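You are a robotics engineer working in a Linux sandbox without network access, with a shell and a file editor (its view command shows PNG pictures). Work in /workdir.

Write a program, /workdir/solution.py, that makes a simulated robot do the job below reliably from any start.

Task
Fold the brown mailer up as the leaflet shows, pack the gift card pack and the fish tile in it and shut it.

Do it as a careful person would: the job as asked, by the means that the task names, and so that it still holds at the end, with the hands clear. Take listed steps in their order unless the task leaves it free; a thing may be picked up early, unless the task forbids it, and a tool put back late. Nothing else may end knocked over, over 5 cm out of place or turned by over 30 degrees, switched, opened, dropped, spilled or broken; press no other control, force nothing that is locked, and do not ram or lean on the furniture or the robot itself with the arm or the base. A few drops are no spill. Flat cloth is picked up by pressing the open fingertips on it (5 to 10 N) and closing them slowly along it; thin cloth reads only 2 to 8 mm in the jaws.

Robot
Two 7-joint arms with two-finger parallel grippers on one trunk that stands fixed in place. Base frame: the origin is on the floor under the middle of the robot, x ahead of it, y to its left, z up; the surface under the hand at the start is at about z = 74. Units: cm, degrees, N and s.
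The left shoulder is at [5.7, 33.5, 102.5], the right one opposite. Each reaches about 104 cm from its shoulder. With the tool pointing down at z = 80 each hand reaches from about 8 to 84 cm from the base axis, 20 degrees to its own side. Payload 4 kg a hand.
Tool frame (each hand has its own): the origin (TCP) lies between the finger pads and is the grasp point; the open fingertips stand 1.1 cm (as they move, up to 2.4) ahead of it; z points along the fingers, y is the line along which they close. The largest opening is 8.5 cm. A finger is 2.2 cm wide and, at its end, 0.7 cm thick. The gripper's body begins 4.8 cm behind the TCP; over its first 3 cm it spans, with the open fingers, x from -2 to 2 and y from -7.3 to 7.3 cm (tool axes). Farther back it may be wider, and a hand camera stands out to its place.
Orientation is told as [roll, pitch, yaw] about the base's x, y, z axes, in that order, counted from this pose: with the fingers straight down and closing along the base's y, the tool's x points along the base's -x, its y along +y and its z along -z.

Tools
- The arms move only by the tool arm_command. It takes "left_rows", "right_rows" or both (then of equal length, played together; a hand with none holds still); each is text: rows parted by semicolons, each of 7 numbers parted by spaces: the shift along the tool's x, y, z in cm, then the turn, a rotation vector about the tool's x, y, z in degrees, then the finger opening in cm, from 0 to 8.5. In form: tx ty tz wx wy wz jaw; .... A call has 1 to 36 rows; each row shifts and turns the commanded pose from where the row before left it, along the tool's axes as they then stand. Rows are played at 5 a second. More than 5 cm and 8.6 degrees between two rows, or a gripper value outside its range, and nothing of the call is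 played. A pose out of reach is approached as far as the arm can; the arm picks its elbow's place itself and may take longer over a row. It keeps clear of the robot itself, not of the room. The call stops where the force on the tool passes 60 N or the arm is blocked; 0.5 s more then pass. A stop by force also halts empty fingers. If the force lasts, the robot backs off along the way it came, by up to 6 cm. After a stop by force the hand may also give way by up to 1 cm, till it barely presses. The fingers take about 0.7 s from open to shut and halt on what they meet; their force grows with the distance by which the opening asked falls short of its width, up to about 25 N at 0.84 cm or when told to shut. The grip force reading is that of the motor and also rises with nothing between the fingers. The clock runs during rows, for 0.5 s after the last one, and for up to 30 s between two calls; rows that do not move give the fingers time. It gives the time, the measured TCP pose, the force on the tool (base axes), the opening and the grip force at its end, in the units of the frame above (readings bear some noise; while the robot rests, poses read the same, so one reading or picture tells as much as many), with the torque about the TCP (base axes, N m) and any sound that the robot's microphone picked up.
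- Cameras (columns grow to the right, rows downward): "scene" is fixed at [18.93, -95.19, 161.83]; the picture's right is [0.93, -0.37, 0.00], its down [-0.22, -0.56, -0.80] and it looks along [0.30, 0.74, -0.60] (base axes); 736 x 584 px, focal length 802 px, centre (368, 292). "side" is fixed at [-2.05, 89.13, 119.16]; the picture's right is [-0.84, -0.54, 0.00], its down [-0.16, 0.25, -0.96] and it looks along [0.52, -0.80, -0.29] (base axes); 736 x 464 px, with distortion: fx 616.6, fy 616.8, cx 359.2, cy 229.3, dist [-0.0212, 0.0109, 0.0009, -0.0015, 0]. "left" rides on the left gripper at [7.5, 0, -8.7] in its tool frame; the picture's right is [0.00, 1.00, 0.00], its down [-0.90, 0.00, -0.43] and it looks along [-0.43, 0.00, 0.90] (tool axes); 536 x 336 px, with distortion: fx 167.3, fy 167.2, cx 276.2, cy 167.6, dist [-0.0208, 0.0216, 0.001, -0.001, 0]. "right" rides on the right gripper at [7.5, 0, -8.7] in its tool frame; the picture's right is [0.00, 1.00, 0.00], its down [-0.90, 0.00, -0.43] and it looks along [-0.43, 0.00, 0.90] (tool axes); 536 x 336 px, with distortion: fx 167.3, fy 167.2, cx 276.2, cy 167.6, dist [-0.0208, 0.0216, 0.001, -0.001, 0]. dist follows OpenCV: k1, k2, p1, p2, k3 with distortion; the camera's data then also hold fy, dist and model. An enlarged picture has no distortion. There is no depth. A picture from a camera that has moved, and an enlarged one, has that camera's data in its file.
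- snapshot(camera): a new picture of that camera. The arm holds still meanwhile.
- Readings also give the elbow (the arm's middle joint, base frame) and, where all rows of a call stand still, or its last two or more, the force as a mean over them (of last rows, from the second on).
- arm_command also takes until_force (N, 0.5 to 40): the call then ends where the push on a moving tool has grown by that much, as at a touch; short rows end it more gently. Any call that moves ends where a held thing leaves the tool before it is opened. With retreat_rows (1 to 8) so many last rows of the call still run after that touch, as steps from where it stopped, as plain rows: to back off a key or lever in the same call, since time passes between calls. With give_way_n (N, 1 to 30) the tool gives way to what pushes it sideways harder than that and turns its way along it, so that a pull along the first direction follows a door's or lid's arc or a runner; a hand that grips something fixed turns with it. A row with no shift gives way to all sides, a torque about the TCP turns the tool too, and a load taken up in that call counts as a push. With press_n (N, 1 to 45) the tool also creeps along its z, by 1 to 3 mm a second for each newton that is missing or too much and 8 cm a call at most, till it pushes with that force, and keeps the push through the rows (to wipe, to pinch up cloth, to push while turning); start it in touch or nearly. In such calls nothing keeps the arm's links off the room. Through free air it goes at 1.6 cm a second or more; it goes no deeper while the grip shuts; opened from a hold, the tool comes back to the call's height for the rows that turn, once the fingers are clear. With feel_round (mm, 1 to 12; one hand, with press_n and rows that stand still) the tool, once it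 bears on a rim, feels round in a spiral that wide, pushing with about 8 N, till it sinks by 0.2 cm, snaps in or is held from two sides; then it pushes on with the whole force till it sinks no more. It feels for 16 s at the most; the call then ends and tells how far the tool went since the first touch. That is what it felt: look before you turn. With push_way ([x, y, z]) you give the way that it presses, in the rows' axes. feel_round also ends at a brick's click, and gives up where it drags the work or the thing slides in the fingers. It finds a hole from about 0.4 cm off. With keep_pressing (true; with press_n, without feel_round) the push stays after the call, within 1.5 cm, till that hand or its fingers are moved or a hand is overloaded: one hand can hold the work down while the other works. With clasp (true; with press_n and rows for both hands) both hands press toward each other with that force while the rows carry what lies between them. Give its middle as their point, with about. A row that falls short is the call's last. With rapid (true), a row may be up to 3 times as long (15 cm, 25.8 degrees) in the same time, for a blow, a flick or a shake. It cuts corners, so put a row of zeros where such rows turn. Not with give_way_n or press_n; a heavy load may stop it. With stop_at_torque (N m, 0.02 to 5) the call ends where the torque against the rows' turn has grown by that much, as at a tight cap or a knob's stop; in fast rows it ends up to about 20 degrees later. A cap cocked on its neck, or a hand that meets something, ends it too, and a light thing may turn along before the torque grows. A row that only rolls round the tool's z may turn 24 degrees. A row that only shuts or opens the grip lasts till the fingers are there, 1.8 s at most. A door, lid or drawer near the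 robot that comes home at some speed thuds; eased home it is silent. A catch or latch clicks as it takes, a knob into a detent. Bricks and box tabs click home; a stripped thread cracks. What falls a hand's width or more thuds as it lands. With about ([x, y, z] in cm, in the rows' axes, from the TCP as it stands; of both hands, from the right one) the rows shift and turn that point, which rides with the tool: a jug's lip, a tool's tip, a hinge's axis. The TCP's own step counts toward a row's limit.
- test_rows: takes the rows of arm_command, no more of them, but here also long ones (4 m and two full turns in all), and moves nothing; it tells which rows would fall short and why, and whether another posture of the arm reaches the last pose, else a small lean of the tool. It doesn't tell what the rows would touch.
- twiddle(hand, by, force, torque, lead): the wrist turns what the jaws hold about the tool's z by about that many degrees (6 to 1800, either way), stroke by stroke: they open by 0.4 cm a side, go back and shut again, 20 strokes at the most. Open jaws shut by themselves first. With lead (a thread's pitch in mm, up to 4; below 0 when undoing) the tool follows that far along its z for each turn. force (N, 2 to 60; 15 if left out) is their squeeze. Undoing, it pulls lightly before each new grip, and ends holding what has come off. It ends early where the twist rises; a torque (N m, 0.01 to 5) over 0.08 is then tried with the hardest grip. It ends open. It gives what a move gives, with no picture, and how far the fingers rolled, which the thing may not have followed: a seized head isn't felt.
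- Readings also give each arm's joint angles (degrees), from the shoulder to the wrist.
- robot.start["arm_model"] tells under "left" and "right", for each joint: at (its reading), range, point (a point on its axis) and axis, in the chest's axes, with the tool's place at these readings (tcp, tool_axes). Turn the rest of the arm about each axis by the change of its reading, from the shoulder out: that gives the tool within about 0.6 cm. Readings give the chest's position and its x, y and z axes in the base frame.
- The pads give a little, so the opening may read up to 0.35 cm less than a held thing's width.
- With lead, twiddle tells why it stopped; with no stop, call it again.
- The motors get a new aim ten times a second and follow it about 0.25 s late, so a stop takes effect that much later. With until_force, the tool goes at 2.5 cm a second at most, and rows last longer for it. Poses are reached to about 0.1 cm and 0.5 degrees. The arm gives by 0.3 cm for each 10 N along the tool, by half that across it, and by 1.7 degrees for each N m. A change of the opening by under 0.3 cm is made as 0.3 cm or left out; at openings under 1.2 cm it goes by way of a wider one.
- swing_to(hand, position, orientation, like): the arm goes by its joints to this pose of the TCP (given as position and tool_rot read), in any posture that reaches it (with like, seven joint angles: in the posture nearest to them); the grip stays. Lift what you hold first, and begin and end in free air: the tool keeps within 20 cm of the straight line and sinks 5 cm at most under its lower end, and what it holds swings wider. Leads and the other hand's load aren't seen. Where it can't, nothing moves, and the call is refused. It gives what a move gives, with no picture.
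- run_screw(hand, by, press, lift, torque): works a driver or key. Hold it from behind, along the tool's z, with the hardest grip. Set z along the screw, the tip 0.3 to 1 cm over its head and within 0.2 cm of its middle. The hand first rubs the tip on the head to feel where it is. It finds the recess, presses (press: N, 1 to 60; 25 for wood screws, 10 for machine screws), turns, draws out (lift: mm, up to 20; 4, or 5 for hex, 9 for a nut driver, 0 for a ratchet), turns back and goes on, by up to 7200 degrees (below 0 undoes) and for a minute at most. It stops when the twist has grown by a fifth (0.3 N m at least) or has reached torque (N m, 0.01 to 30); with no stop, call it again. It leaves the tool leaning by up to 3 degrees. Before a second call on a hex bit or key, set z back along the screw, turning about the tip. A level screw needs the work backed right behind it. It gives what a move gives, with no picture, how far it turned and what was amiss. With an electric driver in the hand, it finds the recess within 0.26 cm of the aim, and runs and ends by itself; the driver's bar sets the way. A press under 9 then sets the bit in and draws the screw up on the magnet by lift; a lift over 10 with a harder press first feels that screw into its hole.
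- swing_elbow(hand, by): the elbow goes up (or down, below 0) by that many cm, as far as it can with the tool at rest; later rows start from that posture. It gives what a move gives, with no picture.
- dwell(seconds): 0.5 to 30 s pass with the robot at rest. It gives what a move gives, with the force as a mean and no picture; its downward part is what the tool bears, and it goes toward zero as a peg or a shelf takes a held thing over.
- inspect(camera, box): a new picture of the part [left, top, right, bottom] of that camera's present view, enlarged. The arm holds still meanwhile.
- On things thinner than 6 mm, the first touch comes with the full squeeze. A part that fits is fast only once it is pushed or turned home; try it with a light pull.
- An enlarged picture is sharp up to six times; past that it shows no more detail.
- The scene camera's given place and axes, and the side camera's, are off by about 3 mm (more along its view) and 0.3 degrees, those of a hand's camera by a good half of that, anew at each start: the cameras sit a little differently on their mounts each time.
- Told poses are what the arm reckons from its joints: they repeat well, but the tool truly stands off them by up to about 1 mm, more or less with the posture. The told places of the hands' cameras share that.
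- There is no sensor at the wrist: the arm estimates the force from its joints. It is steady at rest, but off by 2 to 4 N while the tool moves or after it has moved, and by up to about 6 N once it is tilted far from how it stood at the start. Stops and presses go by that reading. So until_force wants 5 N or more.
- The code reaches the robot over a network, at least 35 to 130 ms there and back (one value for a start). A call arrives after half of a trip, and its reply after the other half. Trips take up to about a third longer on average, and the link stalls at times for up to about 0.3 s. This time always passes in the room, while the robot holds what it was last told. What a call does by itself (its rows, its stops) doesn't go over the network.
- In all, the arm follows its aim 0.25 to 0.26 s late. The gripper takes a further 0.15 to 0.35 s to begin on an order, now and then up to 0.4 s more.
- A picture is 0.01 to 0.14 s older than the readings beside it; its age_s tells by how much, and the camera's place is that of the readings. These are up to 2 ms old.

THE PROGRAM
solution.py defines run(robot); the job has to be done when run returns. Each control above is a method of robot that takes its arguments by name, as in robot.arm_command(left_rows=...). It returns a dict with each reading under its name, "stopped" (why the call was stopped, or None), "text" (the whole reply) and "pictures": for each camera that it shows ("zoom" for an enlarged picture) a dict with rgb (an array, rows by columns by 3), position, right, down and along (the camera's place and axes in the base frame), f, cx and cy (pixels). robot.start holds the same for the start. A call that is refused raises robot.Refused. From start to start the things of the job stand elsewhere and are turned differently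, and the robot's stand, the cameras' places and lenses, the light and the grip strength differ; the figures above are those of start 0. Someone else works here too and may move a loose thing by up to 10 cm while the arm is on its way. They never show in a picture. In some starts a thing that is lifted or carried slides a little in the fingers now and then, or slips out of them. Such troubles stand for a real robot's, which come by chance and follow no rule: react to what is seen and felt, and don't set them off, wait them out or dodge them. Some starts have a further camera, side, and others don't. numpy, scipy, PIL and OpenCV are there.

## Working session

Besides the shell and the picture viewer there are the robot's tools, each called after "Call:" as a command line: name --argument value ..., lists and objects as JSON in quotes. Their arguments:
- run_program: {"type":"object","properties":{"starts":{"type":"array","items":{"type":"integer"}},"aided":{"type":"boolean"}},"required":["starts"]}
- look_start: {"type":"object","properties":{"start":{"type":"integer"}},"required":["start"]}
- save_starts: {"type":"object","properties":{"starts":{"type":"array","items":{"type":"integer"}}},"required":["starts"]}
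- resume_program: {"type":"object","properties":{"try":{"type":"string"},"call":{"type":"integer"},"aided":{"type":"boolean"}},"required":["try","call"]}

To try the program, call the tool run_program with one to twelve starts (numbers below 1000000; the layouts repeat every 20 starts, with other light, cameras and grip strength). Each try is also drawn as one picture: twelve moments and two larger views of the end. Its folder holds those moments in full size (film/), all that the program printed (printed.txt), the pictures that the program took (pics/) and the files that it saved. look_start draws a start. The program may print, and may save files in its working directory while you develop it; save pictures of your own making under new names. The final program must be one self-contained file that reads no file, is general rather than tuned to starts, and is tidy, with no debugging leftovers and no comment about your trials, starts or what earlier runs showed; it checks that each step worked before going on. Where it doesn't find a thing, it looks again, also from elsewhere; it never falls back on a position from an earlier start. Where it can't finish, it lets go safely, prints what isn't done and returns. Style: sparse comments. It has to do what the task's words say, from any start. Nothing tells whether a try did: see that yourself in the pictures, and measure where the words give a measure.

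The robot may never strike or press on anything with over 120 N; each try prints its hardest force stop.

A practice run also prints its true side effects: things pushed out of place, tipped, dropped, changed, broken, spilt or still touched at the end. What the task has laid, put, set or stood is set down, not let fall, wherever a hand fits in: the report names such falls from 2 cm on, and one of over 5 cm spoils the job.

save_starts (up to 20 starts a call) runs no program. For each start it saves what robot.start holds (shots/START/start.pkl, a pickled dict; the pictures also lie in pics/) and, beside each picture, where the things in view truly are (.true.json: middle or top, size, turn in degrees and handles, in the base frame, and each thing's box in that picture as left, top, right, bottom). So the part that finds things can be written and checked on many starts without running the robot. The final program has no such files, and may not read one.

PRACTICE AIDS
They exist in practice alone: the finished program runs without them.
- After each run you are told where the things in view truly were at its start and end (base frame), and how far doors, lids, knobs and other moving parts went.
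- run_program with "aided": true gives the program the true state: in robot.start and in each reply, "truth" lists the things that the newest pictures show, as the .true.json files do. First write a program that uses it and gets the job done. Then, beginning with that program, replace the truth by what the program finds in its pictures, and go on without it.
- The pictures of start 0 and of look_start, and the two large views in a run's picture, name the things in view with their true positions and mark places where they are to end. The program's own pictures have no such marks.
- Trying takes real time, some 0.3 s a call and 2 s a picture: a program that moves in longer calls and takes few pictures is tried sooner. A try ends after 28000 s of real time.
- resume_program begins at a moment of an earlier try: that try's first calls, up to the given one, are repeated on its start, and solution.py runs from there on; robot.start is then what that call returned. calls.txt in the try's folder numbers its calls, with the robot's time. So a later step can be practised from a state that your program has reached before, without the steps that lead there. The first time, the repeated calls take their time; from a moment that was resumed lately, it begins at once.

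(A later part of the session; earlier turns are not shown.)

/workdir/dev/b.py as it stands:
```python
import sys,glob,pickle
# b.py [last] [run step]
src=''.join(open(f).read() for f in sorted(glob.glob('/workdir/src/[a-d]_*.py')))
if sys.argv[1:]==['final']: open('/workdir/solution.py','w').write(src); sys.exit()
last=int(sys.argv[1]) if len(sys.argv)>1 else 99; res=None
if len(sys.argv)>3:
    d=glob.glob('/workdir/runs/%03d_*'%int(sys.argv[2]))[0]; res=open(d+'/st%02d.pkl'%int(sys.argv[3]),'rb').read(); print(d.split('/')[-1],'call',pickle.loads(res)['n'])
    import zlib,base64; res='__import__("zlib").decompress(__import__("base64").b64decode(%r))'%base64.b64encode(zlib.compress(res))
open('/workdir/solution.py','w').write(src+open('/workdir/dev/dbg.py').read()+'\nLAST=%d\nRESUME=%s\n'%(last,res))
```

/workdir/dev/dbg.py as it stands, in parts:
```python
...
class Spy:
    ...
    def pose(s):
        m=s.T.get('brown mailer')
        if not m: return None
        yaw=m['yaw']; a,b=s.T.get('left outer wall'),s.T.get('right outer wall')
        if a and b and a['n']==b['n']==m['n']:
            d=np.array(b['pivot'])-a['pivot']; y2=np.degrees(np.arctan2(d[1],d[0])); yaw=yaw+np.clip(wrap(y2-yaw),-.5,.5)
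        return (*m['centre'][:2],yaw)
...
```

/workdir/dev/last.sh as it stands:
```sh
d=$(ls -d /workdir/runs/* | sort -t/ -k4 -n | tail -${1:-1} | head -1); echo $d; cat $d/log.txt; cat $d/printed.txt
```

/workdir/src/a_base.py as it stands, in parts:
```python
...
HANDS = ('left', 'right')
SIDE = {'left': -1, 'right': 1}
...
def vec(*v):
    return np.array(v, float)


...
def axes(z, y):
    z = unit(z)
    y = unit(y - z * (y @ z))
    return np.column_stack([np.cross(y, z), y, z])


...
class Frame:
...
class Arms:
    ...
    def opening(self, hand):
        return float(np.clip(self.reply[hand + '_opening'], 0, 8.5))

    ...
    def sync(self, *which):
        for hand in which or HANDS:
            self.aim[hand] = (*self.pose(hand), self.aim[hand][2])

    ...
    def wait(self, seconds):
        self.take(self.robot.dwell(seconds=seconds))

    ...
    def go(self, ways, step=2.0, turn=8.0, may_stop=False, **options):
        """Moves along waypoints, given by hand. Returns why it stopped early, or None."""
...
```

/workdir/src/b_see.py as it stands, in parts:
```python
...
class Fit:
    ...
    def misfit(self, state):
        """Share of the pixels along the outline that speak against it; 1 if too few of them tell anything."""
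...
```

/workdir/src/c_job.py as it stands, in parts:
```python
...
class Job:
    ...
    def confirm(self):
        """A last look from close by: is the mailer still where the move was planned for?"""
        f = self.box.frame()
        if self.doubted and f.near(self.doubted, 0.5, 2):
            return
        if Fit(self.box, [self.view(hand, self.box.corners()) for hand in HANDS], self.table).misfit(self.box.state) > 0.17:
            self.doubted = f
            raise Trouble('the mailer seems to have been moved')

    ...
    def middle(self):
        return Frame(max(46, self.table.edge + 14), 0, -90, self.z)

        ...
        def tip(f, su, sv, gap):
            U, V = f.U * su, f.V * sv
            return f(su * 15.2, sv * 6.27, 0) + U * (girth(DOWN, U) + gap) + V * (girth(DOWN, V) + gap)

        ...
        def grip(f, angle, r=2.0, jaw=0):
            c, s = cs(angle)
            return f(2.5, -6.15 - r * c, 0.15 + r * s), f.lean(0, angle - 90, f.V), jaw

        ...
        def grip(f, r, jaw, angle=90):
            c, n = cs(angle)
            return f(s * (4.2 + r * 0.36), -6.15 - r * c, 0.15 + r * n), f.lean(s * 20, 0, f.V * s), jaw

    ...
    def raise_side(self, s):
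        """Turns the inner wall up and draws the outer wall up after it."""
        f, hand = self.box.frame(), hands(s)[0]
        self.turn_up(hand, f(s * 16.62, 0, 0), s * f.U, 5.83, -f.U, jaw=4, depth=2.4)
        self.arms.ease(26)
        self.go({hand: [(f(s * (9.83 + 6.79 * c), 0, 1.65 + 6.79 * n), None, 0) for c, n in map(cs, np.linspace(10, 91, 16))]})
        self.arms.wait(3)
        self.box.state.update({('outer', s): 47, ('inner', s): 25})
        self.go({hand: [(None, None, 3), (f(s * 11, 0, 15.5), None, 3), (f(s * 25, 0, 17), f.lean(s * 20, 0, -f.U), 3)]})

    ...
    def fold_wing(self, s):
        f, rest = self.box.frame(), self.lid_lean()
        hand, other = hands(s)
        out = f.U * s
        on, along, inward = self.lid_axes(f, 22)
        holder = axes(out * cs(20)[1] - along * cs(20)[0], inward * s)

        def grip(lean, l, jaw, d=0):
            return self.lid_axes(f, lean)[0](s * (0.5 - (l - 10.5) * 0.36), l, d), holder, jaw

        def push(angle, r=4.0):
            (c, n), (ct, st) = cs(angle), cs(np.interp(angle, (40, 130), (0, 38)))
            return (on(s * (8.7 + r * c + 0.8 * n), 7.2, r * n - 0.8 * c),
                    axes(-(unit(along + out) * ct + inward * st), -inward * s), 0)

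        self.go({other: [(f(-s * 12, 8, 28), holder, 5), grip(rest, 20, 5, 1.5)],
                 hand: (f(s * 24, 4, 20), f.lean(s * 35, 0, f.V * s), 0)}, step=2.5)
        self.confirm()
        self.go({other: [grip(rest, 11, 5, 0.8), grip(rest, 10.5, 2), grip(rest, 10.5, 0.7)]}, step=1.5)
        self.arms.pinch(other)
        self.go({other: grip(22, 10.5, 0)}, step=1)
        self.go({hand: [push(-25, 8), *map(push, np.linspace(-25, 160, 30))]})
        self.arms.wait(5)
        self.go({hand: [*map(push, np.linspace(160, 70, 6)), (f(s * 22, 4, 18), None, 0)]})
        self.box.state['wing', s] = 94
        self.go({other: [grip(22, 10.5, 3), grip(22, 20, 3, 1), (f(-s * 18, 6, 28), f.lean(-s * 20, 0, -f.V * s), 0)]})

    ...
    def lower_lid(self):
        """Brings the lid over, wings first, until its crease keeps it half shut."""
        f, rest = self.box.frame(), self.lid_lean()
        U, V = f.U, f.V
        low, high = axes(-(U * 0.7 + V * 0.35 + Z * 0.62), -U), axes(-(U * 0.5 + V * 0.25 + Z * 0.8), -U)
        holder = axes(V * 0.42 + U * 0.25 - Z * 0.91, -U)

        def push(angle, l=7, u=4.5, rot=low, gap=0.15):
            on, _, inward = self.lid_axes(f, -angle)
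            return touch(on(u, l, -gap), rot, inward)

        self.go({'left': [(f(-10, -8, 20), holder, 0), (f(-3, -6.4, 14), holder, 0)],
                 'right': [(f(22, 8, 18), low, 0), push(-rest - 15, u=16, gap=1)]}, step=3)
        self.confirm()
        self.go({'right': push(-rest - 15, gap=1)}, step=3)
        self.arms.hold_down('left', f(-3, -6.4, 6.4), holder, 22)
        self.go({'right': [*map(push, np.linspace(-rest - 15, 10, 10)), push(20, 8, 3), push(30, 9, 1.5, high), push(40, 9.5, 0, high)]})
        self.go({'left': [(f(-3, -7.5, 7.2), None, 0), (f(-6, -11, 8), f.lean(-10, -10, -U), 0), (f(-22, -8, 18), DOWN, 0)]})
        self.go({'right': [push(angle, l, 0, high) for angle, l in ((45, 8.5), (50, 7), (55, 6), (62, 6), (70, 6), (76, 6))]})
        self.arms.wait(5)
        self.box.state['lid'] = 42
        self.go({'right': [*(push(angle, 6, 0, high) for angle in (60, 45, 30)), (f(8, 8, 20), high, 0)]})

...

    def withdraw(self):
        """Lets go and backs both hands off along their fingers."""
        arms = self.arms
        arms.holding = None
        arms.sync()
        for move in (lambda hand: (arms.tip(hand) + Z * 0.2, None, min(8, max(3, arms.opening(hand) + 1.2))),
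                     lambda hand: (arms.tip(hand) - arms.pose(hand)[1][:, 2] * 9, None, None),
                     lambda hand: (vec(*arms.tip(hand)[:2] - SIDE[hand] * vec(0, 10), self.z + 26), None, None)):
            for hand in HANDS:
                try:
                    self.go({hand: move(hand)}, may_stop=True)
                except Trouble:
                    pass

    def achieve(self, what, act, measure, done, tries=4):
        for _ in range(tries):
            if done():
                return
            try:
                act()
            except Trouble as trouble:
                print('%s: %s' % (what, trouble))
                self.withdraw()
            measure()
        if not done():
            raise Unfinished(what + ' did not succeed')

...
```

Call:
resume_program --try "064_start101" --call 150 --aided true

```text
start 101: the program ran to its end; ended at 746 s after 225 calls; force stops 0; side effects: none; picture: runs/065_start101/film.png
truly, at the start (base frame, cm): brown mailer middle [53.7, 7.3, 74.1], turned 152.0 degrees; gift card pack middle [38.4, -29.2, 74.8], turned 17.0 degrees; brown mailer inside top [53.5, 7.0, 74.3], turned 152.0 degrees; fish tile middle [49.3, 32.7, 74.8], turned -170.0 degrees; brown mailer right front ear middle [47.1, 21.0, 74.1], turned to -0.0 degrees (shut 90.0, open 0.0); brown mailer left lid wing middle [55.0, -14.0, 74.1], turned to 0.0 degrees (shut 90.0, open 0.0); brown mailer front wall middle [58.0, 15.5, 74.1], turned to 0.0 degrees (shut 90.0, open 0.0); brown mailer tuck flap middle [41.3, -16.5, 74.1], turned to -0.0 degrees (shut 90.0, open 0.0); brown mailer lid middle [45.3, -8.9, 74.1], turned to -0.0 degrees (shut 90.0, open 0.0); brown mailer left back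 ear middle [60.4, -6.4, 74.1], turned to 0.0 degrees (shut 90.0, open 0.0); brown mailer right outer wall middle [42.3, 13.3, 74.1], turned to 0.0 degrees (shut 90.0, open 0.0); brown mailer right wall top middle [39.3, 14.9, 74.1], turned to 0.0 degrees (shut 90.0, open 0.0); brown mailer back wall middle [49.5, -0.8, 74.1], turned to -0.0 degrees (shut 90.0, open 0.0); brown mailer right inner wall middle [36.3, 16.4, 74.1], turned to 0.0 degrees (shut 90.0, open 0.0); brown mailer left front ear middle [68.8, 9.7, 74.1], turned to -0.0 degrees (shut 90.0, open 0.0); brown mailer right lid wing middle [35.5, -3.9, 74.1], turned to 0.0 degrees (shut 90.0, open 0.0)
truly, at the end (base frame, cm): brown mailer middle [43.8, -0.7, 74.1], turned -92.0 degrees; gift card pack middle [43.8, -4.6, 75.1], turned 88.0 degrees; brown mailer inside top [44.2, -0.8, 74.3], turned -92.0 degrees; fish tile middle [44.1, 2.9, 75.1], turned 88.0 degrees; brown mailer right lid wing middle [44.0, -9.3, 83.5], turned to 94.0 degrees (shut 90.0, open 0.0); brown mailer lid middle [46.0, -0.8, 84.8], turned to 38.6 degrees (shut 90.0, open 0.0); brown mailer tuck flap middle [39.6, -0.6, 88.7], turned to 65.2 degrees (shut 90.0, open 0.0); brown mailer right wall top middle [43.6, -10.3, 80.2], turned to 90.4 degrees (shut 90.0, open 0.0); brown mailer right back ear middle [46.9, -10.3, 77.0], turned to 89.6 degrees (shut 90.0, open 0.0); brown mailer left lid wing middle [44.4, 7.7, 83.5], turned to 95.3 degrees (shut 90.0, open 0.0); brown mailer back wall middle [49.9, -0.9, 77.2], turned to 91.2 degrees (shut 90.0, open 0.0); brown mailer right outer wall middle [43.6, -10.6, 77.2], turned to 89.6 degrees (shut 90.0, open 0.0); brown mailer right inner wall middle [43.6, -9.9, 77.2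], turned to 88.9 degrees (shut 90.0, open 0.0); brown mailer left wall top middle [44.1, 8.8, 80.3], turned to 85.9 degrees (shut 90.0, open 0.0); brown mailer right front ear middle [40.2, -10.2, 77.0], turned to 89.5 degrees (shut 90.0, open 0.0); brown mailer left front ear middle [40.7, 8.9, 77.0], turned to 89.5 degrees (shut 90.0, open 0.0)
truly, parts that move: brown mailer right front ear turns from 90 (shut) to 0 (open) degrees: -0 at the start, -6.9 to 149.3 on the way, 89.5 at the end; brown mailer left lid wing turns from 90 (shut) to 0 (open) degrees: 0 at the start, 0 to 163 on the way, 95.3 at the end; brown mailer front wall turns from 90 (shut) to 0 (open) degrees: 0 at the start, 0 to 91.1 on the way, 90.7 at the end; brown mailer tuck flap turns from 90 (shut) to 0 (open) degrees: -0 at the start, -0 to 113.2 on the way, 65.2 at the end; brown mailer lid turns from 90 (shut) to 0 (open) degrees: -0 at the start, -30.7 to 66.4 on the way, 38.6 at the end; brown mailer left back ear turns from 90 (shut) to 0 (open) degrees: 0 at the start, 0 to 91 on the way, 89.6 at the end; brown mailer right outer wall turns from 90 (shut) to 0 (open) degrees: 0 at the start, -0.1 to 90.5 on the way, 89.6 at the end; brown mailer right wall top turns from 90 (shut) to 0 (open) degrees: 0 at the start, -3.1 to 91.2 on the way, 90.4 at the end
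the left wing: a pose is out of reach
the left wing: a pose is out of reach
shutting the lid: the mailer seems to have been moved
```

```bash
cd /workdir; sh dev/last.sh | cut -c1-175 | grep -v "stand_by" | grep -v -E "turn_up|hold_down|withdraw" | sed -n '/press_ridge/,$p' | sed 's/left hand out of reach, approached as far as the arm can//' | head -170
```

```text
#180 press_ridge:1034 r(50.0 -9.4 76.70)F(1 1 2)o1.60 STOP 7 (right hand): the held thing left the tool  | 47.3 -0.3 -88.3 rR=46 iR=124
#181 bear:230 l(49.0 9.3 75.77)F(-2 2 10)o0.28   | 47.4 -0.2 -88.8 back=89
#182 bear:230 l(49.0 9.3 75.75)F(-2 2 12)o0.28   | 47.4 -0.2 -88.8
#183 press_ridge:1034 r(49.8 -9.3 76.75)F(3 1 1)o1.60   | 47.3 -0.2 -89.4
#184 press_ridge:1035 r(49.8 -9.6 76.71)F(2 -3 1)o1.12   | 47.3 -0.2 -89.5 rR=52
#185 press_ridge:1037 r(50.0 -9.6 75.67)F(1 -3 10)o1.09   | 47.4 -0.2 -89.5 rR=57 iR=121
#186 bear:230 r(50.0 -9.6 75.42)F(0 -2 13)o1.04   | 47.4 -0.2 -89.5
#187 bear:230 r(49.9 -9.6 75.34)F(-0 -3 19)o1.01   | 47.4 -0.2 -89.7 rR=61 iR=118
#188 press_ridge:1040    | 47.4 -0.1 -89.7 rR=64 iR=115
#189 bear:230 r(50.0 -9.6 75.24)F(-3 -4 28)o1.01   | 47.4 -0.1 -89.5 rR=69 iR=110
#190 press_ridge:1040    | 47.4 -0.1 -89.4
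#191 bear:230 r(50.0 -9.6 75.25)F(2 2 5)o0.95 STOP 2 (right hand): the held thing left the tool  | 47.4 -0.1 -89.7 rR=67 iR=112
#192 bear:230 l(49.2 9.4 75.68)F(-2 4 10)o0.31   | 47.5 -0.1 -89.7 beL=91
#193 bear:230 l(49.2 9.4 75.66)F(-4 4 14)o0.31   | 47.5 -0.1 -89.7
#194 bear:230 r(50.0 -9.5 75.15)F(-2 0 18)o1.01   | 47.5 -0.1 -89.7 rR=79 iR=101
#195 bear:230 r(50.0 -9.5 75.05)F(-6 -2 34)o1.01  ['heard: click, click'] | 47.5 -0.1 -89.7 rR=86 iR=94
#196 bear:230 r(50.0 -9.5 75.00)F(-7 -3 39)o1.01   | 47.5 -0.1 -89.7 rR=90 iR=90
#197 press_ridge:1040    | 47.5 -0.1 -89.7 back=91
#198 press_ridge:1045    | 47.5 -0.1 -89.5
#199 press_ridge:1046 r(50.0 -9.6 75.28)F(1 0 1)o0.95   | 47.5 -0.1 -90.0 tilt1
#200 press_ridge:1047 r(50.0 -9.5 75.50)F(1 4 2)o2.55   | 47.6 -0.1 -90.3
#201 fold_side:990 r(44.9 -18.0 91.80)F(2 2 2)   | 47.5 -0.1 -90.0 front=88
#202 fold_side:992 l(49.1 9.4 74.98)F(1 2 -2)o3.00   | 47.9 -0.4 -88.0 beL=78
#203 fold_side:993 l(44.8 20.0 91.91)F(2 2 -1)   | 47.9 -0.4 -88.0
FIT@206 mailer ok m 0.01 (48.4 -0.4 -87.7) err 0.49 0.04 0.3 oR=86/90 rR=88/89 iR=91/90 front=86/88 back=92/91 lid=-24/-23 tuck=24/22
STEP 6 the left side call 206 t=429
#207 fold_side:977 l(47.5 21.7 81.89)F(1 1 0)o3.95 r(48.5 -4.5 83.96)F(1 2 1)   | 47.9 -0.4 -88.0
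CONF@209 m 0.03 err 0.49 0.04 0.3
#212 bear:230 r(48.8 -4.0 74.46)F(-4 7 30)   | 48.0 -0.4 -88.2
#213 bear:230 r(48.8 -4.0 74.43)F(-5 5 36)   | 48.0 -0.4 -88.2
#223 bear:230 r(48.9 -4.1 74.44)F(-2 5 29)   | 48.1 -0.7 -88.3
#224 raise_side:1000 l(48.0 9.3 82.34)F(-2 4 -5)o0.31   | 48.1 -0.7 -88.3 tilt1 back=87 feL=89 beL=89 oL=88 rL=-3 iL=4
#225 raise_side:1001    | 48.2 -0.7 -88.5 tilt1
#226 raise_side:1003 l(47.4 24.6 90.91)F(2 1 -1)o3.00   | 48.2 -0.7 -88.0 feL=87 beL=84 iL=25 iR=88
#227 roll_side:1024 l(50.1 20.2 80.16)F(2 1 -1)o6.05   | 48.2 -0.7 -88.5 oL=46 rL=1
#228 roll_side:1025 l(50.5 11.2 80.96)F(1 1 -2)o6.05   | 48.2 -0.7 -88.5 beL=89 oL=83 rL=3 iL=29
#229 roll_side:1026 l(50.6 8.2 79.98)F(3 2 1)o6.05   | 48.2 -0.7 -88.5 feL=90 oL=90 rL=10 iL=51
#230 roll_side:1027 l(50.6 8.5 76.56)F(2 -7 1)o1.71   | 48.2 -0.7 -88.5 rL=33 iL=132
#231 roll_side:1029 l(50.6 8.7 76.62)F(1 0 1)o1.65 STOP 3 (left hand): the held thing left the tool  | 48.2 -0.5 -88.3 rL=39 iL=128
#232 bear:230 r(49.0 -4.0 74.50)F(1 2 4) STOP 2 (left hand): the held thing left the tool  | 48.2 -0.5 -88.2 rL=34 iL=131
#233 bear:230 r(49.0 -4.0 74.42)F(-2 -1 18)   | 48.2 -0.5 -88.2 rL=37 iL=129
#234 bear:230 r(49.0 -4.0 74.41)F(-4 -2 26)   | 48.2 -0.5 -88.2
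#235 roll_side:1029 l(50.6 8.7 76.61)F(2 -3 0)o1.60   | 48.2 -0.5 -88.2 rL=39
#236 press_ridge:1034 l(50.8 8.8 76.99)F(1 -1 4)o1.51   | 48.3 -0.5 -88.5 rL=43 iL=127
#237 press_ridge:1035 l(50.8 9.0 76.88)F(2 -0 2)o1.20   | 48.3 -0.5 -88.5 rL=48
#238 press_ridge:1037 l(50.8 9.2 75.38)F(0 -0 3)o0.95 STOP 5 (left hand): the held thing left the tool  | 48.3 -0.4 -88.3 rL=58 iL=122
#239 bear:230 r(49.1 -3.9 74.51)F(1 3 4) STOP 2 (left hand): the held thing left the tool  | 48.3 -0.4 -88.2 rL=54
#240 bear:230 r(49.1 -3.9 74.44)F(-2 -0 18)   | 48.3 -0.4 -88.2 rL=52
#241 bear:230 r(49.1 -3.9 74.43)F(-3 -2 24)   | 48.3 -0.4 -88.2 rL=57
#242 bear:230 l(50.8 9.2 75.35)F(-5 5 13)o0.95   | 48.3 -0.4 -88.2 rL=59 iL=120
#243 bear:230 l(50.8 9.2 75.30)F(-7 6 19)o0.95   | 48.3 -0.4 -88.2 rL=62 iL=118
#244 press_ridge:1040    | 48.3 -0.4 -88.2 rL=68 iL=112
#245 bear:230 l(50.9 9.2 75.10)F(-8 7 28)o0.95  ['heard: click, click'] | 48.3 -0.4 -88.2 rL=80 iL=100
#246 bear:230 l(50.9 9.2 75.08)F(-9 8 32)o0.95   | 48.3 -0.4 -88.2 back=89
#247 press_ridge:1040    | 48.3 -0.4 -88.2 rL=84 iL=97
#248 bear:230 l(50.9 9.2 75.01)F(-8 9 36)o0.95   | 48.3 -0.4 -88.2 rL=86 iL=94
#249 press_ridge:1045    | 48.3 -0.4 -88.5
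#250 press_ridge:1046 l(50.8 9.2 75.21)F(0 2 -9)o0.95   | 48.3 -0.4 -88.2 tilt1
#251 press_ridge:1047 l(51.0 9.2 75.59)F(1 4 -0)o2.49   | 48.4 -0.4 -88.5
#252 fold_side:990 l(45.7 17.5 92.04)F(2 -1 -0)   | 48.4 -0.4 -88.5
#253 fold_side:993 r(47.2 -20.3 91.94)F(-0 2 2)   | 48.3 -0.4 -88.5
FIT@256 mailer ok m 0.01 (48.4 -0.4 -88.5) err 0.09 0.04 0.1 oL=93/90 rL=29/86 iL=91/93 front=90/89 back=87/89 lid=-20/-23 tuck=24/22
STEP 7 the right wing call 256 t=523
#257 fold_wing:1076 l(60.9 2.9 99.15)F(3 1 -0)o5.01 r(52.9 -24.1 93.92)F(-1 1 -0)   | 48.3 -0.4 -89.0
CONF@259 m 0.06 err 0.09 0.04 0.5
#260 fold_wing:1079 l(58.6 -0.6 89.83)F(-0 0 -0)o0.67   | 47.0 -0.6 -88.0 lid=-28 tuck=14
#261 fold_wing:1080 l(58.5 -0.6 90.04)F(-0 1 2)o0.36   | 46.9 -0.5 -89.0 tilt3 lid=-23 tuck=7
#262 fold_wing:1081 l(58.4 -0.6 90.09)F(1 2 1)o0.36   | 46.9 -0.5 -89.0 tilt3
#263 fold_wing:1082 r(54.4 -6.3 87.97)F(-2 -0 1)   | 47.0 -0.4 -89.0 tilt4 tuck=5 wR=143
   J right [-22, 40, -50, 116, 3, 4, 54]
#264 fold_wing:1082 r(55.3 -5.3 87.62)F(-1 0 3)   | 47.0 -0.4 -89.0 tilt4 wR=161
   J right [-20, 41, -48, 115, 3, 4, 54]
#265 fold_wing:1083    | 47.0 -0.4 -89.0 tilt4
#266 fold_wing:1084 r(52.9 -22.2 91.98)F(1 2 1)   | 47.1 -0.4 -89.0 tilt4 wR=94
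#267 fold_wing:1086 l(53.7 17.7 101.77)F(2 -1 -2)   | 47.0 -0.4 -89.0 lid=-26 tuck=17
FIT@270 mailer ok m 0.01 (47.0 -0.4 -88.7) err 0.01 -0.03 0.2 wR=88/94 lid=-23/-26 tuck=20/17
STEP 8 the left wing call 270 t=558
#271 fold_wing:1076 l(50.3 23.6 93.73)F(2 1 -2) r(60.5 -3.1 98.78)F(-1 2 0)o4.96  ['right hand out of reach, approached as far as the arm can: row 18 (row 18: joint 6 at its e
   joints [-45.6, 38.9, -52.9, 97.3, -6.3, 56.2, 92.1] [13.3, 67.4, -38.6, 9.4, 7.8, 116.3, 57.6]
PRINT the left wing: a pose is out of reach
   joints [-52.0, 34.8, -55.0, 87.5, -7.9, 71.7, 93.4] [13.9, 68.1, -38.5, 6.7, 8.0, 118.0, 57.8]
FIT@280 mailer ok m 0.01 (47.1 -0.5 -88.5) err 0.13 -0.08 0.4 wL=1/0 lid=-23/-26 tuck=20/17
#281 fold_wing:1076 l(50.5 23.7 94.01)F(1 0 -1) r(60.4 -3.4 98.95)F(-0 2 3)o5.04  ['right hand out of reach, approached as far as the arm can: row 18 (row 18: joint 6 at its e
   joints [-46.7, 39.6, -55.3, 96.8, -3.9, 56.2, 89.4] [13.9, 67.7, -32.9, 7.4, 2.4, 118.0, 58.5]
PRINT the left wing: a pose is out of reach
   joints [-53.0, 35.8, -57.7, 86.9, -5.4, 71.8, 91.3] [13.9, 67.7, -32.9, 6.6, 2.4, 118.6, 58.4]
FIT@290 mailer ok m 0.01 (47.1 -0.4 -88.6) err 0.13 -0.03 0.2 wL=1/0 lid=-23/-26 tuck=19/17
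#291 fold_wing:1076 l(50.5 23.6 93.92)F(0 1 -2) r(60.6 -3.2 98.76)F(-1 0 1)o4.96   | 47.0 -0.4 -89.0
CONF@293 m 0.07 err 0.13 -0.03 0.4
#294 fold_wing:1079 r(57.7 0.2 89.64)F(-1 2 2)o0.67   | 45.8 -0.5 -88.0 lid=-31 tuck=15
#295 fold_wing:1080 r(57.6 0.2 89.86)F(-1 0 5)o0.39   | 45.8 -0.5 -88.0 tilt3 lid=-25 tuck=10
#296 fold_wing:1081 r(57.0 0.2 90.08)F(0 2 5)o0.36   | 45.7 -0.5 -88.0 tilt1 tuck=7
#297 fold_wing:1082 l(52.9 5.8 88.11)F(1 3 -1)   | 45.7 -0.6 -88.0 tilt2 lid=-23 wL=144
   J left [-19, 37, -48, 120, -15, -1, 66]
#298 fold_wing:1082 l(53.9 4.9 87.66)F(-2 3 -2)   | 45.7 -0.6 -88.0 tilt2 wL=163
   J left [-17, 38, -46, 118, -15, -1, 66]
#299 fold_wing:1083    | 45.7 -0.6 -88.0 tilt2 front=90
#300 fold_wing:1084 l(50.6 21.6 92.08)F(2 -1 -1)   | 45.7 -0.6 -88.0 tilt2 wL=96
#301 fold_wing:1086 r(53.2 -18.4 101.90)F(-1 2 5)   | 45.7 -0.5 -88.0 lid=-26 tuck=19
FIT@304 mailer ok m 0.01 (45.8 -0.6 -87.8) err 0.10 -0.06 0.1 wL=94/96 lid=-23/-26 tuck=22/19
STEP 9 the tuck flap call 304 t=626
#305 fold_tuck:1099 l(44.8 27.3 101.95)F(1 2 -1) r(56.0 -0.3 100.93)F(0 3 1)o4.09   | 45.7 -0.5 -88.0
CONF@307 m 0.04 err 0.10 -0.06 0.2
#308 fold_tuck:1101 r(57.2 -0.2 93.27)F(3 3 -0)o0.73   | 45.7 -0.5 -88.0
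#309 fold_tuck:1102 r(57.2 -0.2 93.28)F(2 3 -0)o0.28   | 45.8 -0.5 -88.0 lid=-24 tuck=21
#310 fold_tuck:1103 r(61.5 -0.1 88.43)F(0 3 1)o0.28   | 46.3 -0.5 -88.0 tilt28 lid=-20 tuck=113
#311 fold_tuck:1104    | 46.3 -0.5 -88.0 tilt28
#312 fold_tuck:1106 r(55.4 -0.3 92.67)F(-1 1 2)o0.28   | 45.5 -0.6 -88.0 lid=-26 tuck=68
#313 fold_tuck:1108 r(44.1 -16.7 101.84)F(-1 3 -0)   | 45.5 -0.6 -88.0 tuck=66
FIT@316 mailer ok m 0.02 (45.6 -0.6 -88.0) err 0.11 -0.03 0.5 tuck=65/66 lid=-22/-26
STEP 10 packing the gift card pack call 316 t=651
#317 take_up:732 r(43.5 -39.6 79.71)F(1 1 1)o7.39   | 45.5 -0.6 -88.5
FIT@318 gift c ok m 0.00 (44.1 -39.7 -120.0) err 0.34 -0.29 0.0 
#319 take_up:745 r(43.9 -39.7 74.45)F(1 2 0)o7.39   | 45.5 -0.6 -88.5
#320 take_up:746 r(43.9 -39.6 74.43)F(1 2 1)o5.80   | 45.5 -0.6 -88.5
#321 take_up:747 r(43.8 -39.7 74.62)F(0 3 1)o5.49   | 45.5 -0.6 -88.5
#322 take_up:748 r(43.9 -39.6 75.68)F(1 2 -2)o5.49   | 45.5 -0.6 -88.5 gift(43.8, -39.6, 75.9)/59
#323 pack:788 r(45.0 -18.7 75.84)F(0 3 1)o5.49   | 45.5 -0.6 -88.0 gift(44.9, -18.7, 76.0)/91
#324 pack:790 r(45.7 -4.4 76.61)F(2 3 2)o5.49   | 45.5 -0.6 -88.0 gift(45.5, -4.3, 76.8)/91T10
#325 pack:793 r(45.6 -4.4 75.65)F(-0 2 0)o5.49   | 45.5 -0.6 -88.0 gift(45.5, -4.3, 75.8)/91T10
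#326 pack:794 r(45.7 -4.4 75.44)F(-0 1 3)o6.19   | 45.5 -0.6 -88.5 gift(45.5, -4.4, 75.1)/92
#327 pack:795 r(42.1 -20.9 93.82)F(2 2 2)   | 45.5 -0.6 -88.0
FIT@330 mailer ok m 0.02 (45.6 -0.6 -88.0) err 0.11 -0.03 0.5 
#331 look_inside:804 l(47.3 8.3 100.97)F(1 3 1)   | 45.5 -0.6 -88.0
STEP 11 packing the fish tile call 333 t=676
#334 take_up:732 l(49.5 32.7 79.98)F(0 2 1)o7.45   | 45.5 -0.6 -88.5
FIT@335 fish t ok m 0.00 (49.0 33.0 190.3) err -0.30 0.28 0.3 
#336 take_up:745 l(49.0 32.9 74.66)F(0 1 1)o7.45   | 45.5 -0.6 -88.5
#337 take_up:746 l(49.0 32.9 74.70)F(1 4 -2)o5.77   | 45.5 -0.6 -88.5
#338 take_up:747 l(49.0 32.8 74.77)F(1 3 -2)o5.40   | 45.5 -0.6 -88.5
#339 take_up:748 l(49.0 32.9 75.95)F(2 1 -2)o5.40   | 45.5 -0.6 -88.5 fish(49.0, 32.6, 76.0)/-170
#340 pack:788 l(44.0 17.2 75.91)F(1 1 -2)o5.40   | 45.5 -0.6 -88.0 fish(43.7, 17.2, 75.9)/92
#341 pack:790 l(45.4 3.0 76.73)F(2 0 -0)o5.40   | 45.5 -0.6 -88.0 fish(45.2, 2.9, 76.8)/92T10
#342 pack:793 l(45.5 2.9 75.71)F(1 3 -1)o5.40   | 45.5 -0.6 -88.0 fish(45.2, 2.9, 75.7)/92T10
#343 pack:794 l(45.6 3.0 75.54)F(2 3 -1)o6.19   | 45.5 -0.6 -88.5 fish(45.4, 3.0, 75.1)/92
#344 pack:795 l(41.0 19.1 94.02)F(1 -0 -1)   | 45.5 -0.6 -88.5
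FIT@347 mailer ok m 0.02 (45.6 -0.6 -88.0) err 0.11 0.02 0.5 
#348 look_inside:804 l(47.4 8.4 100.94)F(1 2 -2)   | 45.5 -0.6 -88.0
STEP 12 lowering the lid call 350 t=701
#351 lower_lid:1121 l(39.1 2.1 87.91)F(1 1 0) r(58.3 -16.2 84.17)F(-1 3 0)   | 45.5 -0.6 -88.5
CONF@353 m 0.11 err 0.11 0.02 0.5
#354 lower_lid:1124 r(57.9 -4.7 84.19)F(-1 1 2)   | 45.5 -0.6 -88.0
#357 bear:230 l(39.3 2.0 80.19)F(-1 4 17)   | 45.5 -0.6 -88.0
#358 lower_lid:1126 r(46.3 -0.7 88.13)F(2 1 0)   | 45.5 -0.6 -88.0 tilt1 back=91 lid=37
#359 lower_lid:1127 l(36.9 21.0 91.93)F(2 1 -2)   | 43.9 -0.7 -92.0 lid=30 gift(43.8, -4.6, 75.1)/88 fish(44.1, 2.9, 75.1)/88
#360 lower_lid:1128 r(46.0 -0.5 82.26)F(-1 2 6)   | 43.8 -0.7 -92.0 lid=66
#361 lower_lid:1129    | 43.8 -0.7 -92.0
#362 lower_lid:1131 r(53.7 -8.4 94.05)F(-2 2 2)   | 43.8 -0.7 -91.5 lid=39
FIT@365 mailer ok m 0.03 (43.5 -1.0 -91.0) err -0.29 -0.30 0.5 lid=43/39 tuck=62/65
STEP 13 shutting the lid call 365 t=730
#366 shut:1149 l(32.0 0.2 92.89)F(2 3 -0) r(52.4 -1.3 86.43)F(0 4 3)o5.01   | 43.8 -0.7 -92.0
CONF@368 m 0.18 err -0.29 -0.30 1.0
PRINT shutting the lid: the mailer seems to have been moved
   joints [-63.1, 29.0, -127.7, 127.0, 37.5, 53.8, 101.5] [1.5, 70.3, -38.3, 21.0, -4.3, 117.2, 53.7]
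   joints [-58.9, 29.1, -119.8, 122.2, 36.2, 57.2, 107.1] [1.6, 68.1, -37.5, 23.5, -2.3, 117.3, 61.6]
ABORT Trouble('a pose is out of reach') [-58.9, 29.1, -119.8, 122.2, 36.2, 57.2, 107.1] [1.6, 68.1, -37.5, 23.5, -2.3, 117.3, 61.6]
the left wing: a pose is out of reach
the left wing: a pose is out of reach
shutting the lid: the mailer seems to have been moved
```

```bash
cd /workdir; python3 - <<'E'
p='src/c_job.py'; s=open(p).read()
s=s.replace("return Frame(max(46, self.table.edge + 14), 0, -90, self.z)","return Frame(max(42.5, self.table.edge + 12), 0, -90, self.z)")
s=s.replace("misfit(self.box.state) > 0.17","misfit(self.box.state) > 0.2")
s=s.replace("grip(rest, 20, 5, 1.5)]","grip(rest, 19, 5, 1.5)]").replace("grip(22, 20, 3, 1)","grip(22, 19, 3, 1)")
s=s.replace("""        self.go({'left': [(f(-3, -7.5, 7.2), None, 0), (f(-6""","""        self.arms.wait(3)
        self.go({'left': [(f(-3, -6.5, 7), None, 0), (f(-3, -8, 7.2), None, 0), (f(-6""")
old=s[s.index("    def withdraw(self):"):s.index("    def achieve(")]
s=s.replace(old,'''    def withdraw(self):
        """Lets go, backs both hands off along their fingers and raises them, pointing down."""
        arms = self.arms
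        arms.holding = None
        arms.sync()

        def upright(hand):
            return axes(-Z, arms.pose(hand)[1][:, 1])

        for move in (lambda hand: (arms.tip(hand) + Z * 0.2, None, min(8, max(3, arms.opening(hand) + 1.2))),
                     lambda hand: (arms.tip(hand) - arms.pose(hand)[1][:, 2] * 8, None, None),
                     lambda hand: (arms.tip(hand) + vec(0, -SIDE[hand] * 3, 5), upright(hand), None),
                     lambda hand: (vec(*arms.tip(hand)[:2] - SIDE[hand] * vec(0, 7), self.z + 28), None, None)):
            for hand in HANDS:
                try:
                    self.go({hand: move(hand)}, may_stop=True)
                except Trouble:
                    pass

''')
open(p,'w').write(s)
E
python3 dev/b.py 99 65 12
```

```text
065_start101 call 350
```

Call:
resume_program --try "065_start101" --call 350 --aided true

```text
start 101: the program ran to its end; ended at 791 s after 46 calls; force stops 0; side effects: none; picture: runs/066_start101/film.png
truly, at the start (base frame, cm): brown mailer middle [53.7, 7.3, 74.1], turned 152.0 degrees; gift card pack middle [38.4, -29.2, 74.8], turned 17.0 degrees; brown mailer inside top [53.5, 7.0, 74.3], turned 152.0 degrees; fish tile middle [49.3, 32.7, 74.8], turned -170.0 degrees; brown mailer right front ear middle [47.1, 21.0, 74.1], turned to -0.0 degrees (shut 90.0, open 0.0); brown mailer left lid wing middle [55.0, -14.0, 74.1], turned to 0.0 degrees (shut 90.0, open 0.0); brown mailer front wall middle [58.0, 15.5, 74.1], turned to 0.0 degrees (shut 90.0, open 0.0); brown mailer tuck flap middle [41.3, -16.5, 74.1], turned to -0.0 degrees (shut 90.0, open 0.0); brown mailer lid middle [45.3, -8.9, 74.1], turned to -0.0 degrees (shut 90.0, open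 0.0); brown mailer left back ear middle [60.4, -6.4, 74.1], turned to 0.0 degrees (shut 90.0, open 0.0); brown mailer right outer wall middle [42.3, 13.3, 74.1], turned to 0.0 degrees (shut 90.0, open 0.0); brown mailer right wall top middle [39.3, 14.9, 74.1], turned to 0.0 degrees (shut 90.0, open 0.0); brown mailer back wall middle [49.5, -0.8, 74.1], turned to -0.0 degrees (shut 90.0, open 0.0); brown mailer right inner wall middle [36.3, 16.4, 74.1], turned to 0.0 degrees (shut 90.0, open 0.0); brown mailer left front ear middle [68.8, 9.7, 74.1], turned to -0.0 degrees (shut 90.0, open 0.0); brown mailer right lid wing middle [35.5, -3.9, 74.1], turned to 0.0 degrees (shut 90.0, open 0.0)
truly, at the end (base frame, cm): brown mailer middle [41.5, -0.1, 74.1], turned -92.0 degrees; gift card pack middle [41.3, -3.9, 75.1], turned 88.0 degrees; brown mailer inside top [41.9, -0.1, 74.3], turned -92.0 degrees; fish tile middle [41.6, 3.6, 75.1], turned 88.0 degrees; brown mailer left wall top middle [41.9, 9.4, 80.3], turned to 85.7 degrees (shut 90.0, open 0.0); brown mailer right wall top middle [41.1, -9.6, 80.3], turned to 90.3 degrees (shut 90.0, open 0.0); brown mailer left outer wall middle [41.9, 9.7, 77.2], turned to 89.6 degrees (shut 90.0, open 0.0); brown mailer left lid wing middle [41.8, 8.4, 77.8], turned to 95.3 degrees (shut 90.0, open 0.0); brown mailer left back ear middle [45.2, 9.2, 77.0], turned to 89.6 degrees (shut 90.0, open 0.0); brown mailer left inner wall middle [41.9, 9.0, 77.3], turned to 93.6 degrees (shut 90.0, open 0.0); brown mailer right back ear middle [44.4, -9.8, 77.0], turned to 89.6 degrees (shut 90.0, open 0.0); brown mailer right lid wing middle [41.1, -8.7, 77.8], turned to 94.0 degrees (shut 90.0, open 0.0); brown mailer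 right outer wall middle [41.0, -10.0, 77.2], turned to 89.5 degrees (shut 90.0, open 0.0); brown mailer right inner wall middle [41.1, -9.3, 77.2], turned to 89.0 degrees (shut 90.0, open 0.0); brown mailer left front ear middle [38.4, 9.5, 77.1], turned to 89.5 degrees (shut 90.0, open 0.0); brown mailer right front ear middle [37.6, -9.5, 77.1], turned to 89.5 degrees (shut 90.0, open 0.0)
truly, parts that move: brown mailer right front ear turns from 90 (shut) to 0 (open) degrees: -0 at the start, -0 to 90 on the way, 89.5 at the end; brown mailer left lid wing turns from 90 (shut) to 0 (open) degrees: 0 at the start, 0 to 163 on the way, 95.3 at the end; brown mailer front wall turns from 90 (shut) to 0 (open) degrees: 0 at the start, 0 to 91.3 on the way, 89.2 at the end; brown mailer tuck flap turns from 90 (shut) to 0 (open) degrees: -0 at the start, -0 to 121.2 on the way, 88.6 at the end; brown mailer lid turns from 90 (shut) to 0 (open) degrees: -0 at the start, -30.7 to 91 on the way, 91 at the end; brown mailer left back ear turns from 90 (shut) to 0 (open) degrees: 0 at the start, 0 to 91 on the way, 89.6 at the end; brown mailer right outer wall turns from 90 (shut) to 0 (open) degrees: 0 at the start, -0.1 to 90.5 on the way, 89.5 at the end; brown mailer right wall top turns from 90 (shut) to 0 (open) degrees: 0 at the start, -3.1 to 91.2 on the way, 90.3 at the end
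```

```bash
cd /workdir; sh dev/last.sh | cut -c1-175 | grep -v "stand_by" | grep -v -E "turn_up|hold_down|withdraw" | tail -38
```

```text
#365 lower_lid:1124 r(54.8 -4.3 84.24)F(-1 2 0)   | 42.5 0.0 -90.0
   J left [-118, -24, -163, 136, -12, -6, 147]
   J left [-119, -28, -164, 137, -4, -11, 139]
#368 bear:230 l(36.3 3.0 80.20)F(-1 6 20)   | 42.5 0.0 -90.0
   J left [-119, -28, -164, 138, -4, -12, 138]
#369 lower_lid:1126 r(43.3 0.0 88.06)F(2 2 3)   | 42.5 0.0 -90.0 lid=38
#370 lower_lid:1127    | 42.5 0.0 -90.0
#371 lower_lid:1128 l(34.3 22.0 91.94)F(1 1 -1)   | 41.9 -0.1 -91.0 lid=35 gift(41.8, -3.9, 75.1)/89 fish(42.0, 3.6, 75.1)/89
#372 lower_lid:1129 r(43.0 0.0 82.16)F(1 2 6)   | 41.9 -0.1 -91.0 lid=71
#373 lower_lid:1130    | 41.9 -0.1 -91.0
#374 lower_lid:1132 r(50.6 -7.7 93.88)F(1 3 2)   | 41.9 -0.1 -90.9 lid=42
   J left [-146, -18, -153, 86, -8, 78, 174]
FIT@377 mailer ok m 0.03 (41.6 -0.4 -90.1) err -0.28 -0.29 0.7 lid=46/42 tuck=61/65
STEP 13 shutting the lid call 377 t=751
#378 shut:1150 l(30.1 0.7 92.84)F(1 2 -2) r(50.5 -0.4 86.37)F(-1 4 4)o4.96   | 41.9 -0.1 -91.0
CONF@380 m 0.17 err -0.28 -0.29 0.9
#381 shut:1153 r(46.2 -0.4 81.23)F(2 2 4)o5.01   | 41.6 -0.1 -92.0 lid=57
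#382 shut:1154 l(36.2 -0.4 82.73)F(-4 2 1)   | 41.7 -0.1 -92.0 lid=62 tuck=121
   J left [-131, -24, -174, 127, -24, 8, 162]
#383 shut:1156 l(36.0 -0.4 81.57)F(-2 1 1) r(46.0 -0.4 80.88)F(3 1 -0)o5.01   | 41.7 -0.1 -92.0 lid=65
   J left [-132, -25, -176, 128, -25, 4, 162]
#384 shut:1156 l(35.7 -0.4 80.97)F(-1 1 1) r(45.9 -0.4 80.80)F(1 1 2)o5.01   | 41.7 -0.1 -92.0 lid=68 tuck=117
   J left [-132, -26, -177, 129, -28, 3, 165]
#385 shut:1156 l(35.5 -0.3 80.67)F(1 0 -0) r(45.8 -0.4 80.88)F(3 3 4)o5.01   | 41.7 -0.1 -92.0 tuck=113
   J left [-132, -26, -177, 129, -32, 3, 169]
#386 shut:1156 l(35.2 -0.3 80.55)F(0 2 -1) r(45.8 -0.3 80.85)F(4 2 8)o5.01   | 41.7 -0.1 -92.0 lid=72 tuck=108
   J left [-132, -26, -177, 130, -35, 2, 171]
#387 shut:1157 l(35.6 21.6 93.95)F(2 1 -0)   | 41.5 -0.1 -92.0 lid=74 tuck=102
   J left [-131, -9, -143, 114, -6, 58, 171]
#388 shut:1158 r(45.5 -0.4 80.09)F(0 2 5)o4.96   | 41.5 -0.1 -92.0 lid=90 tuck=90
#389 shut:1159    | 41.5 -0.1 -92.0
#390 shut:1161 r(38.0 -0.3 81.33)F(-1 -0 2)   | 41.5 -0.1 -92.0
#391 shut:1162 r(38.0 -0.3 80.34)F(-2 2 6)   | 41.5 -0.1 -92.0
#392 shut:1163    | 41.5 -0.1 -92.0
#393 shut:1164 r(39.5 -20.3 95.93)F(-0 2 1)   | 41.5 -0.1 -92.5
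   J left [-138, -19, -144, 88, -11, 78, 175]
FIT@396 mailer ok m 0.02 (41.4 -0.2 -92.2) err -0.05 -0.07 0.3 lid=87/91 tuck=89/89
DONE t=791
```

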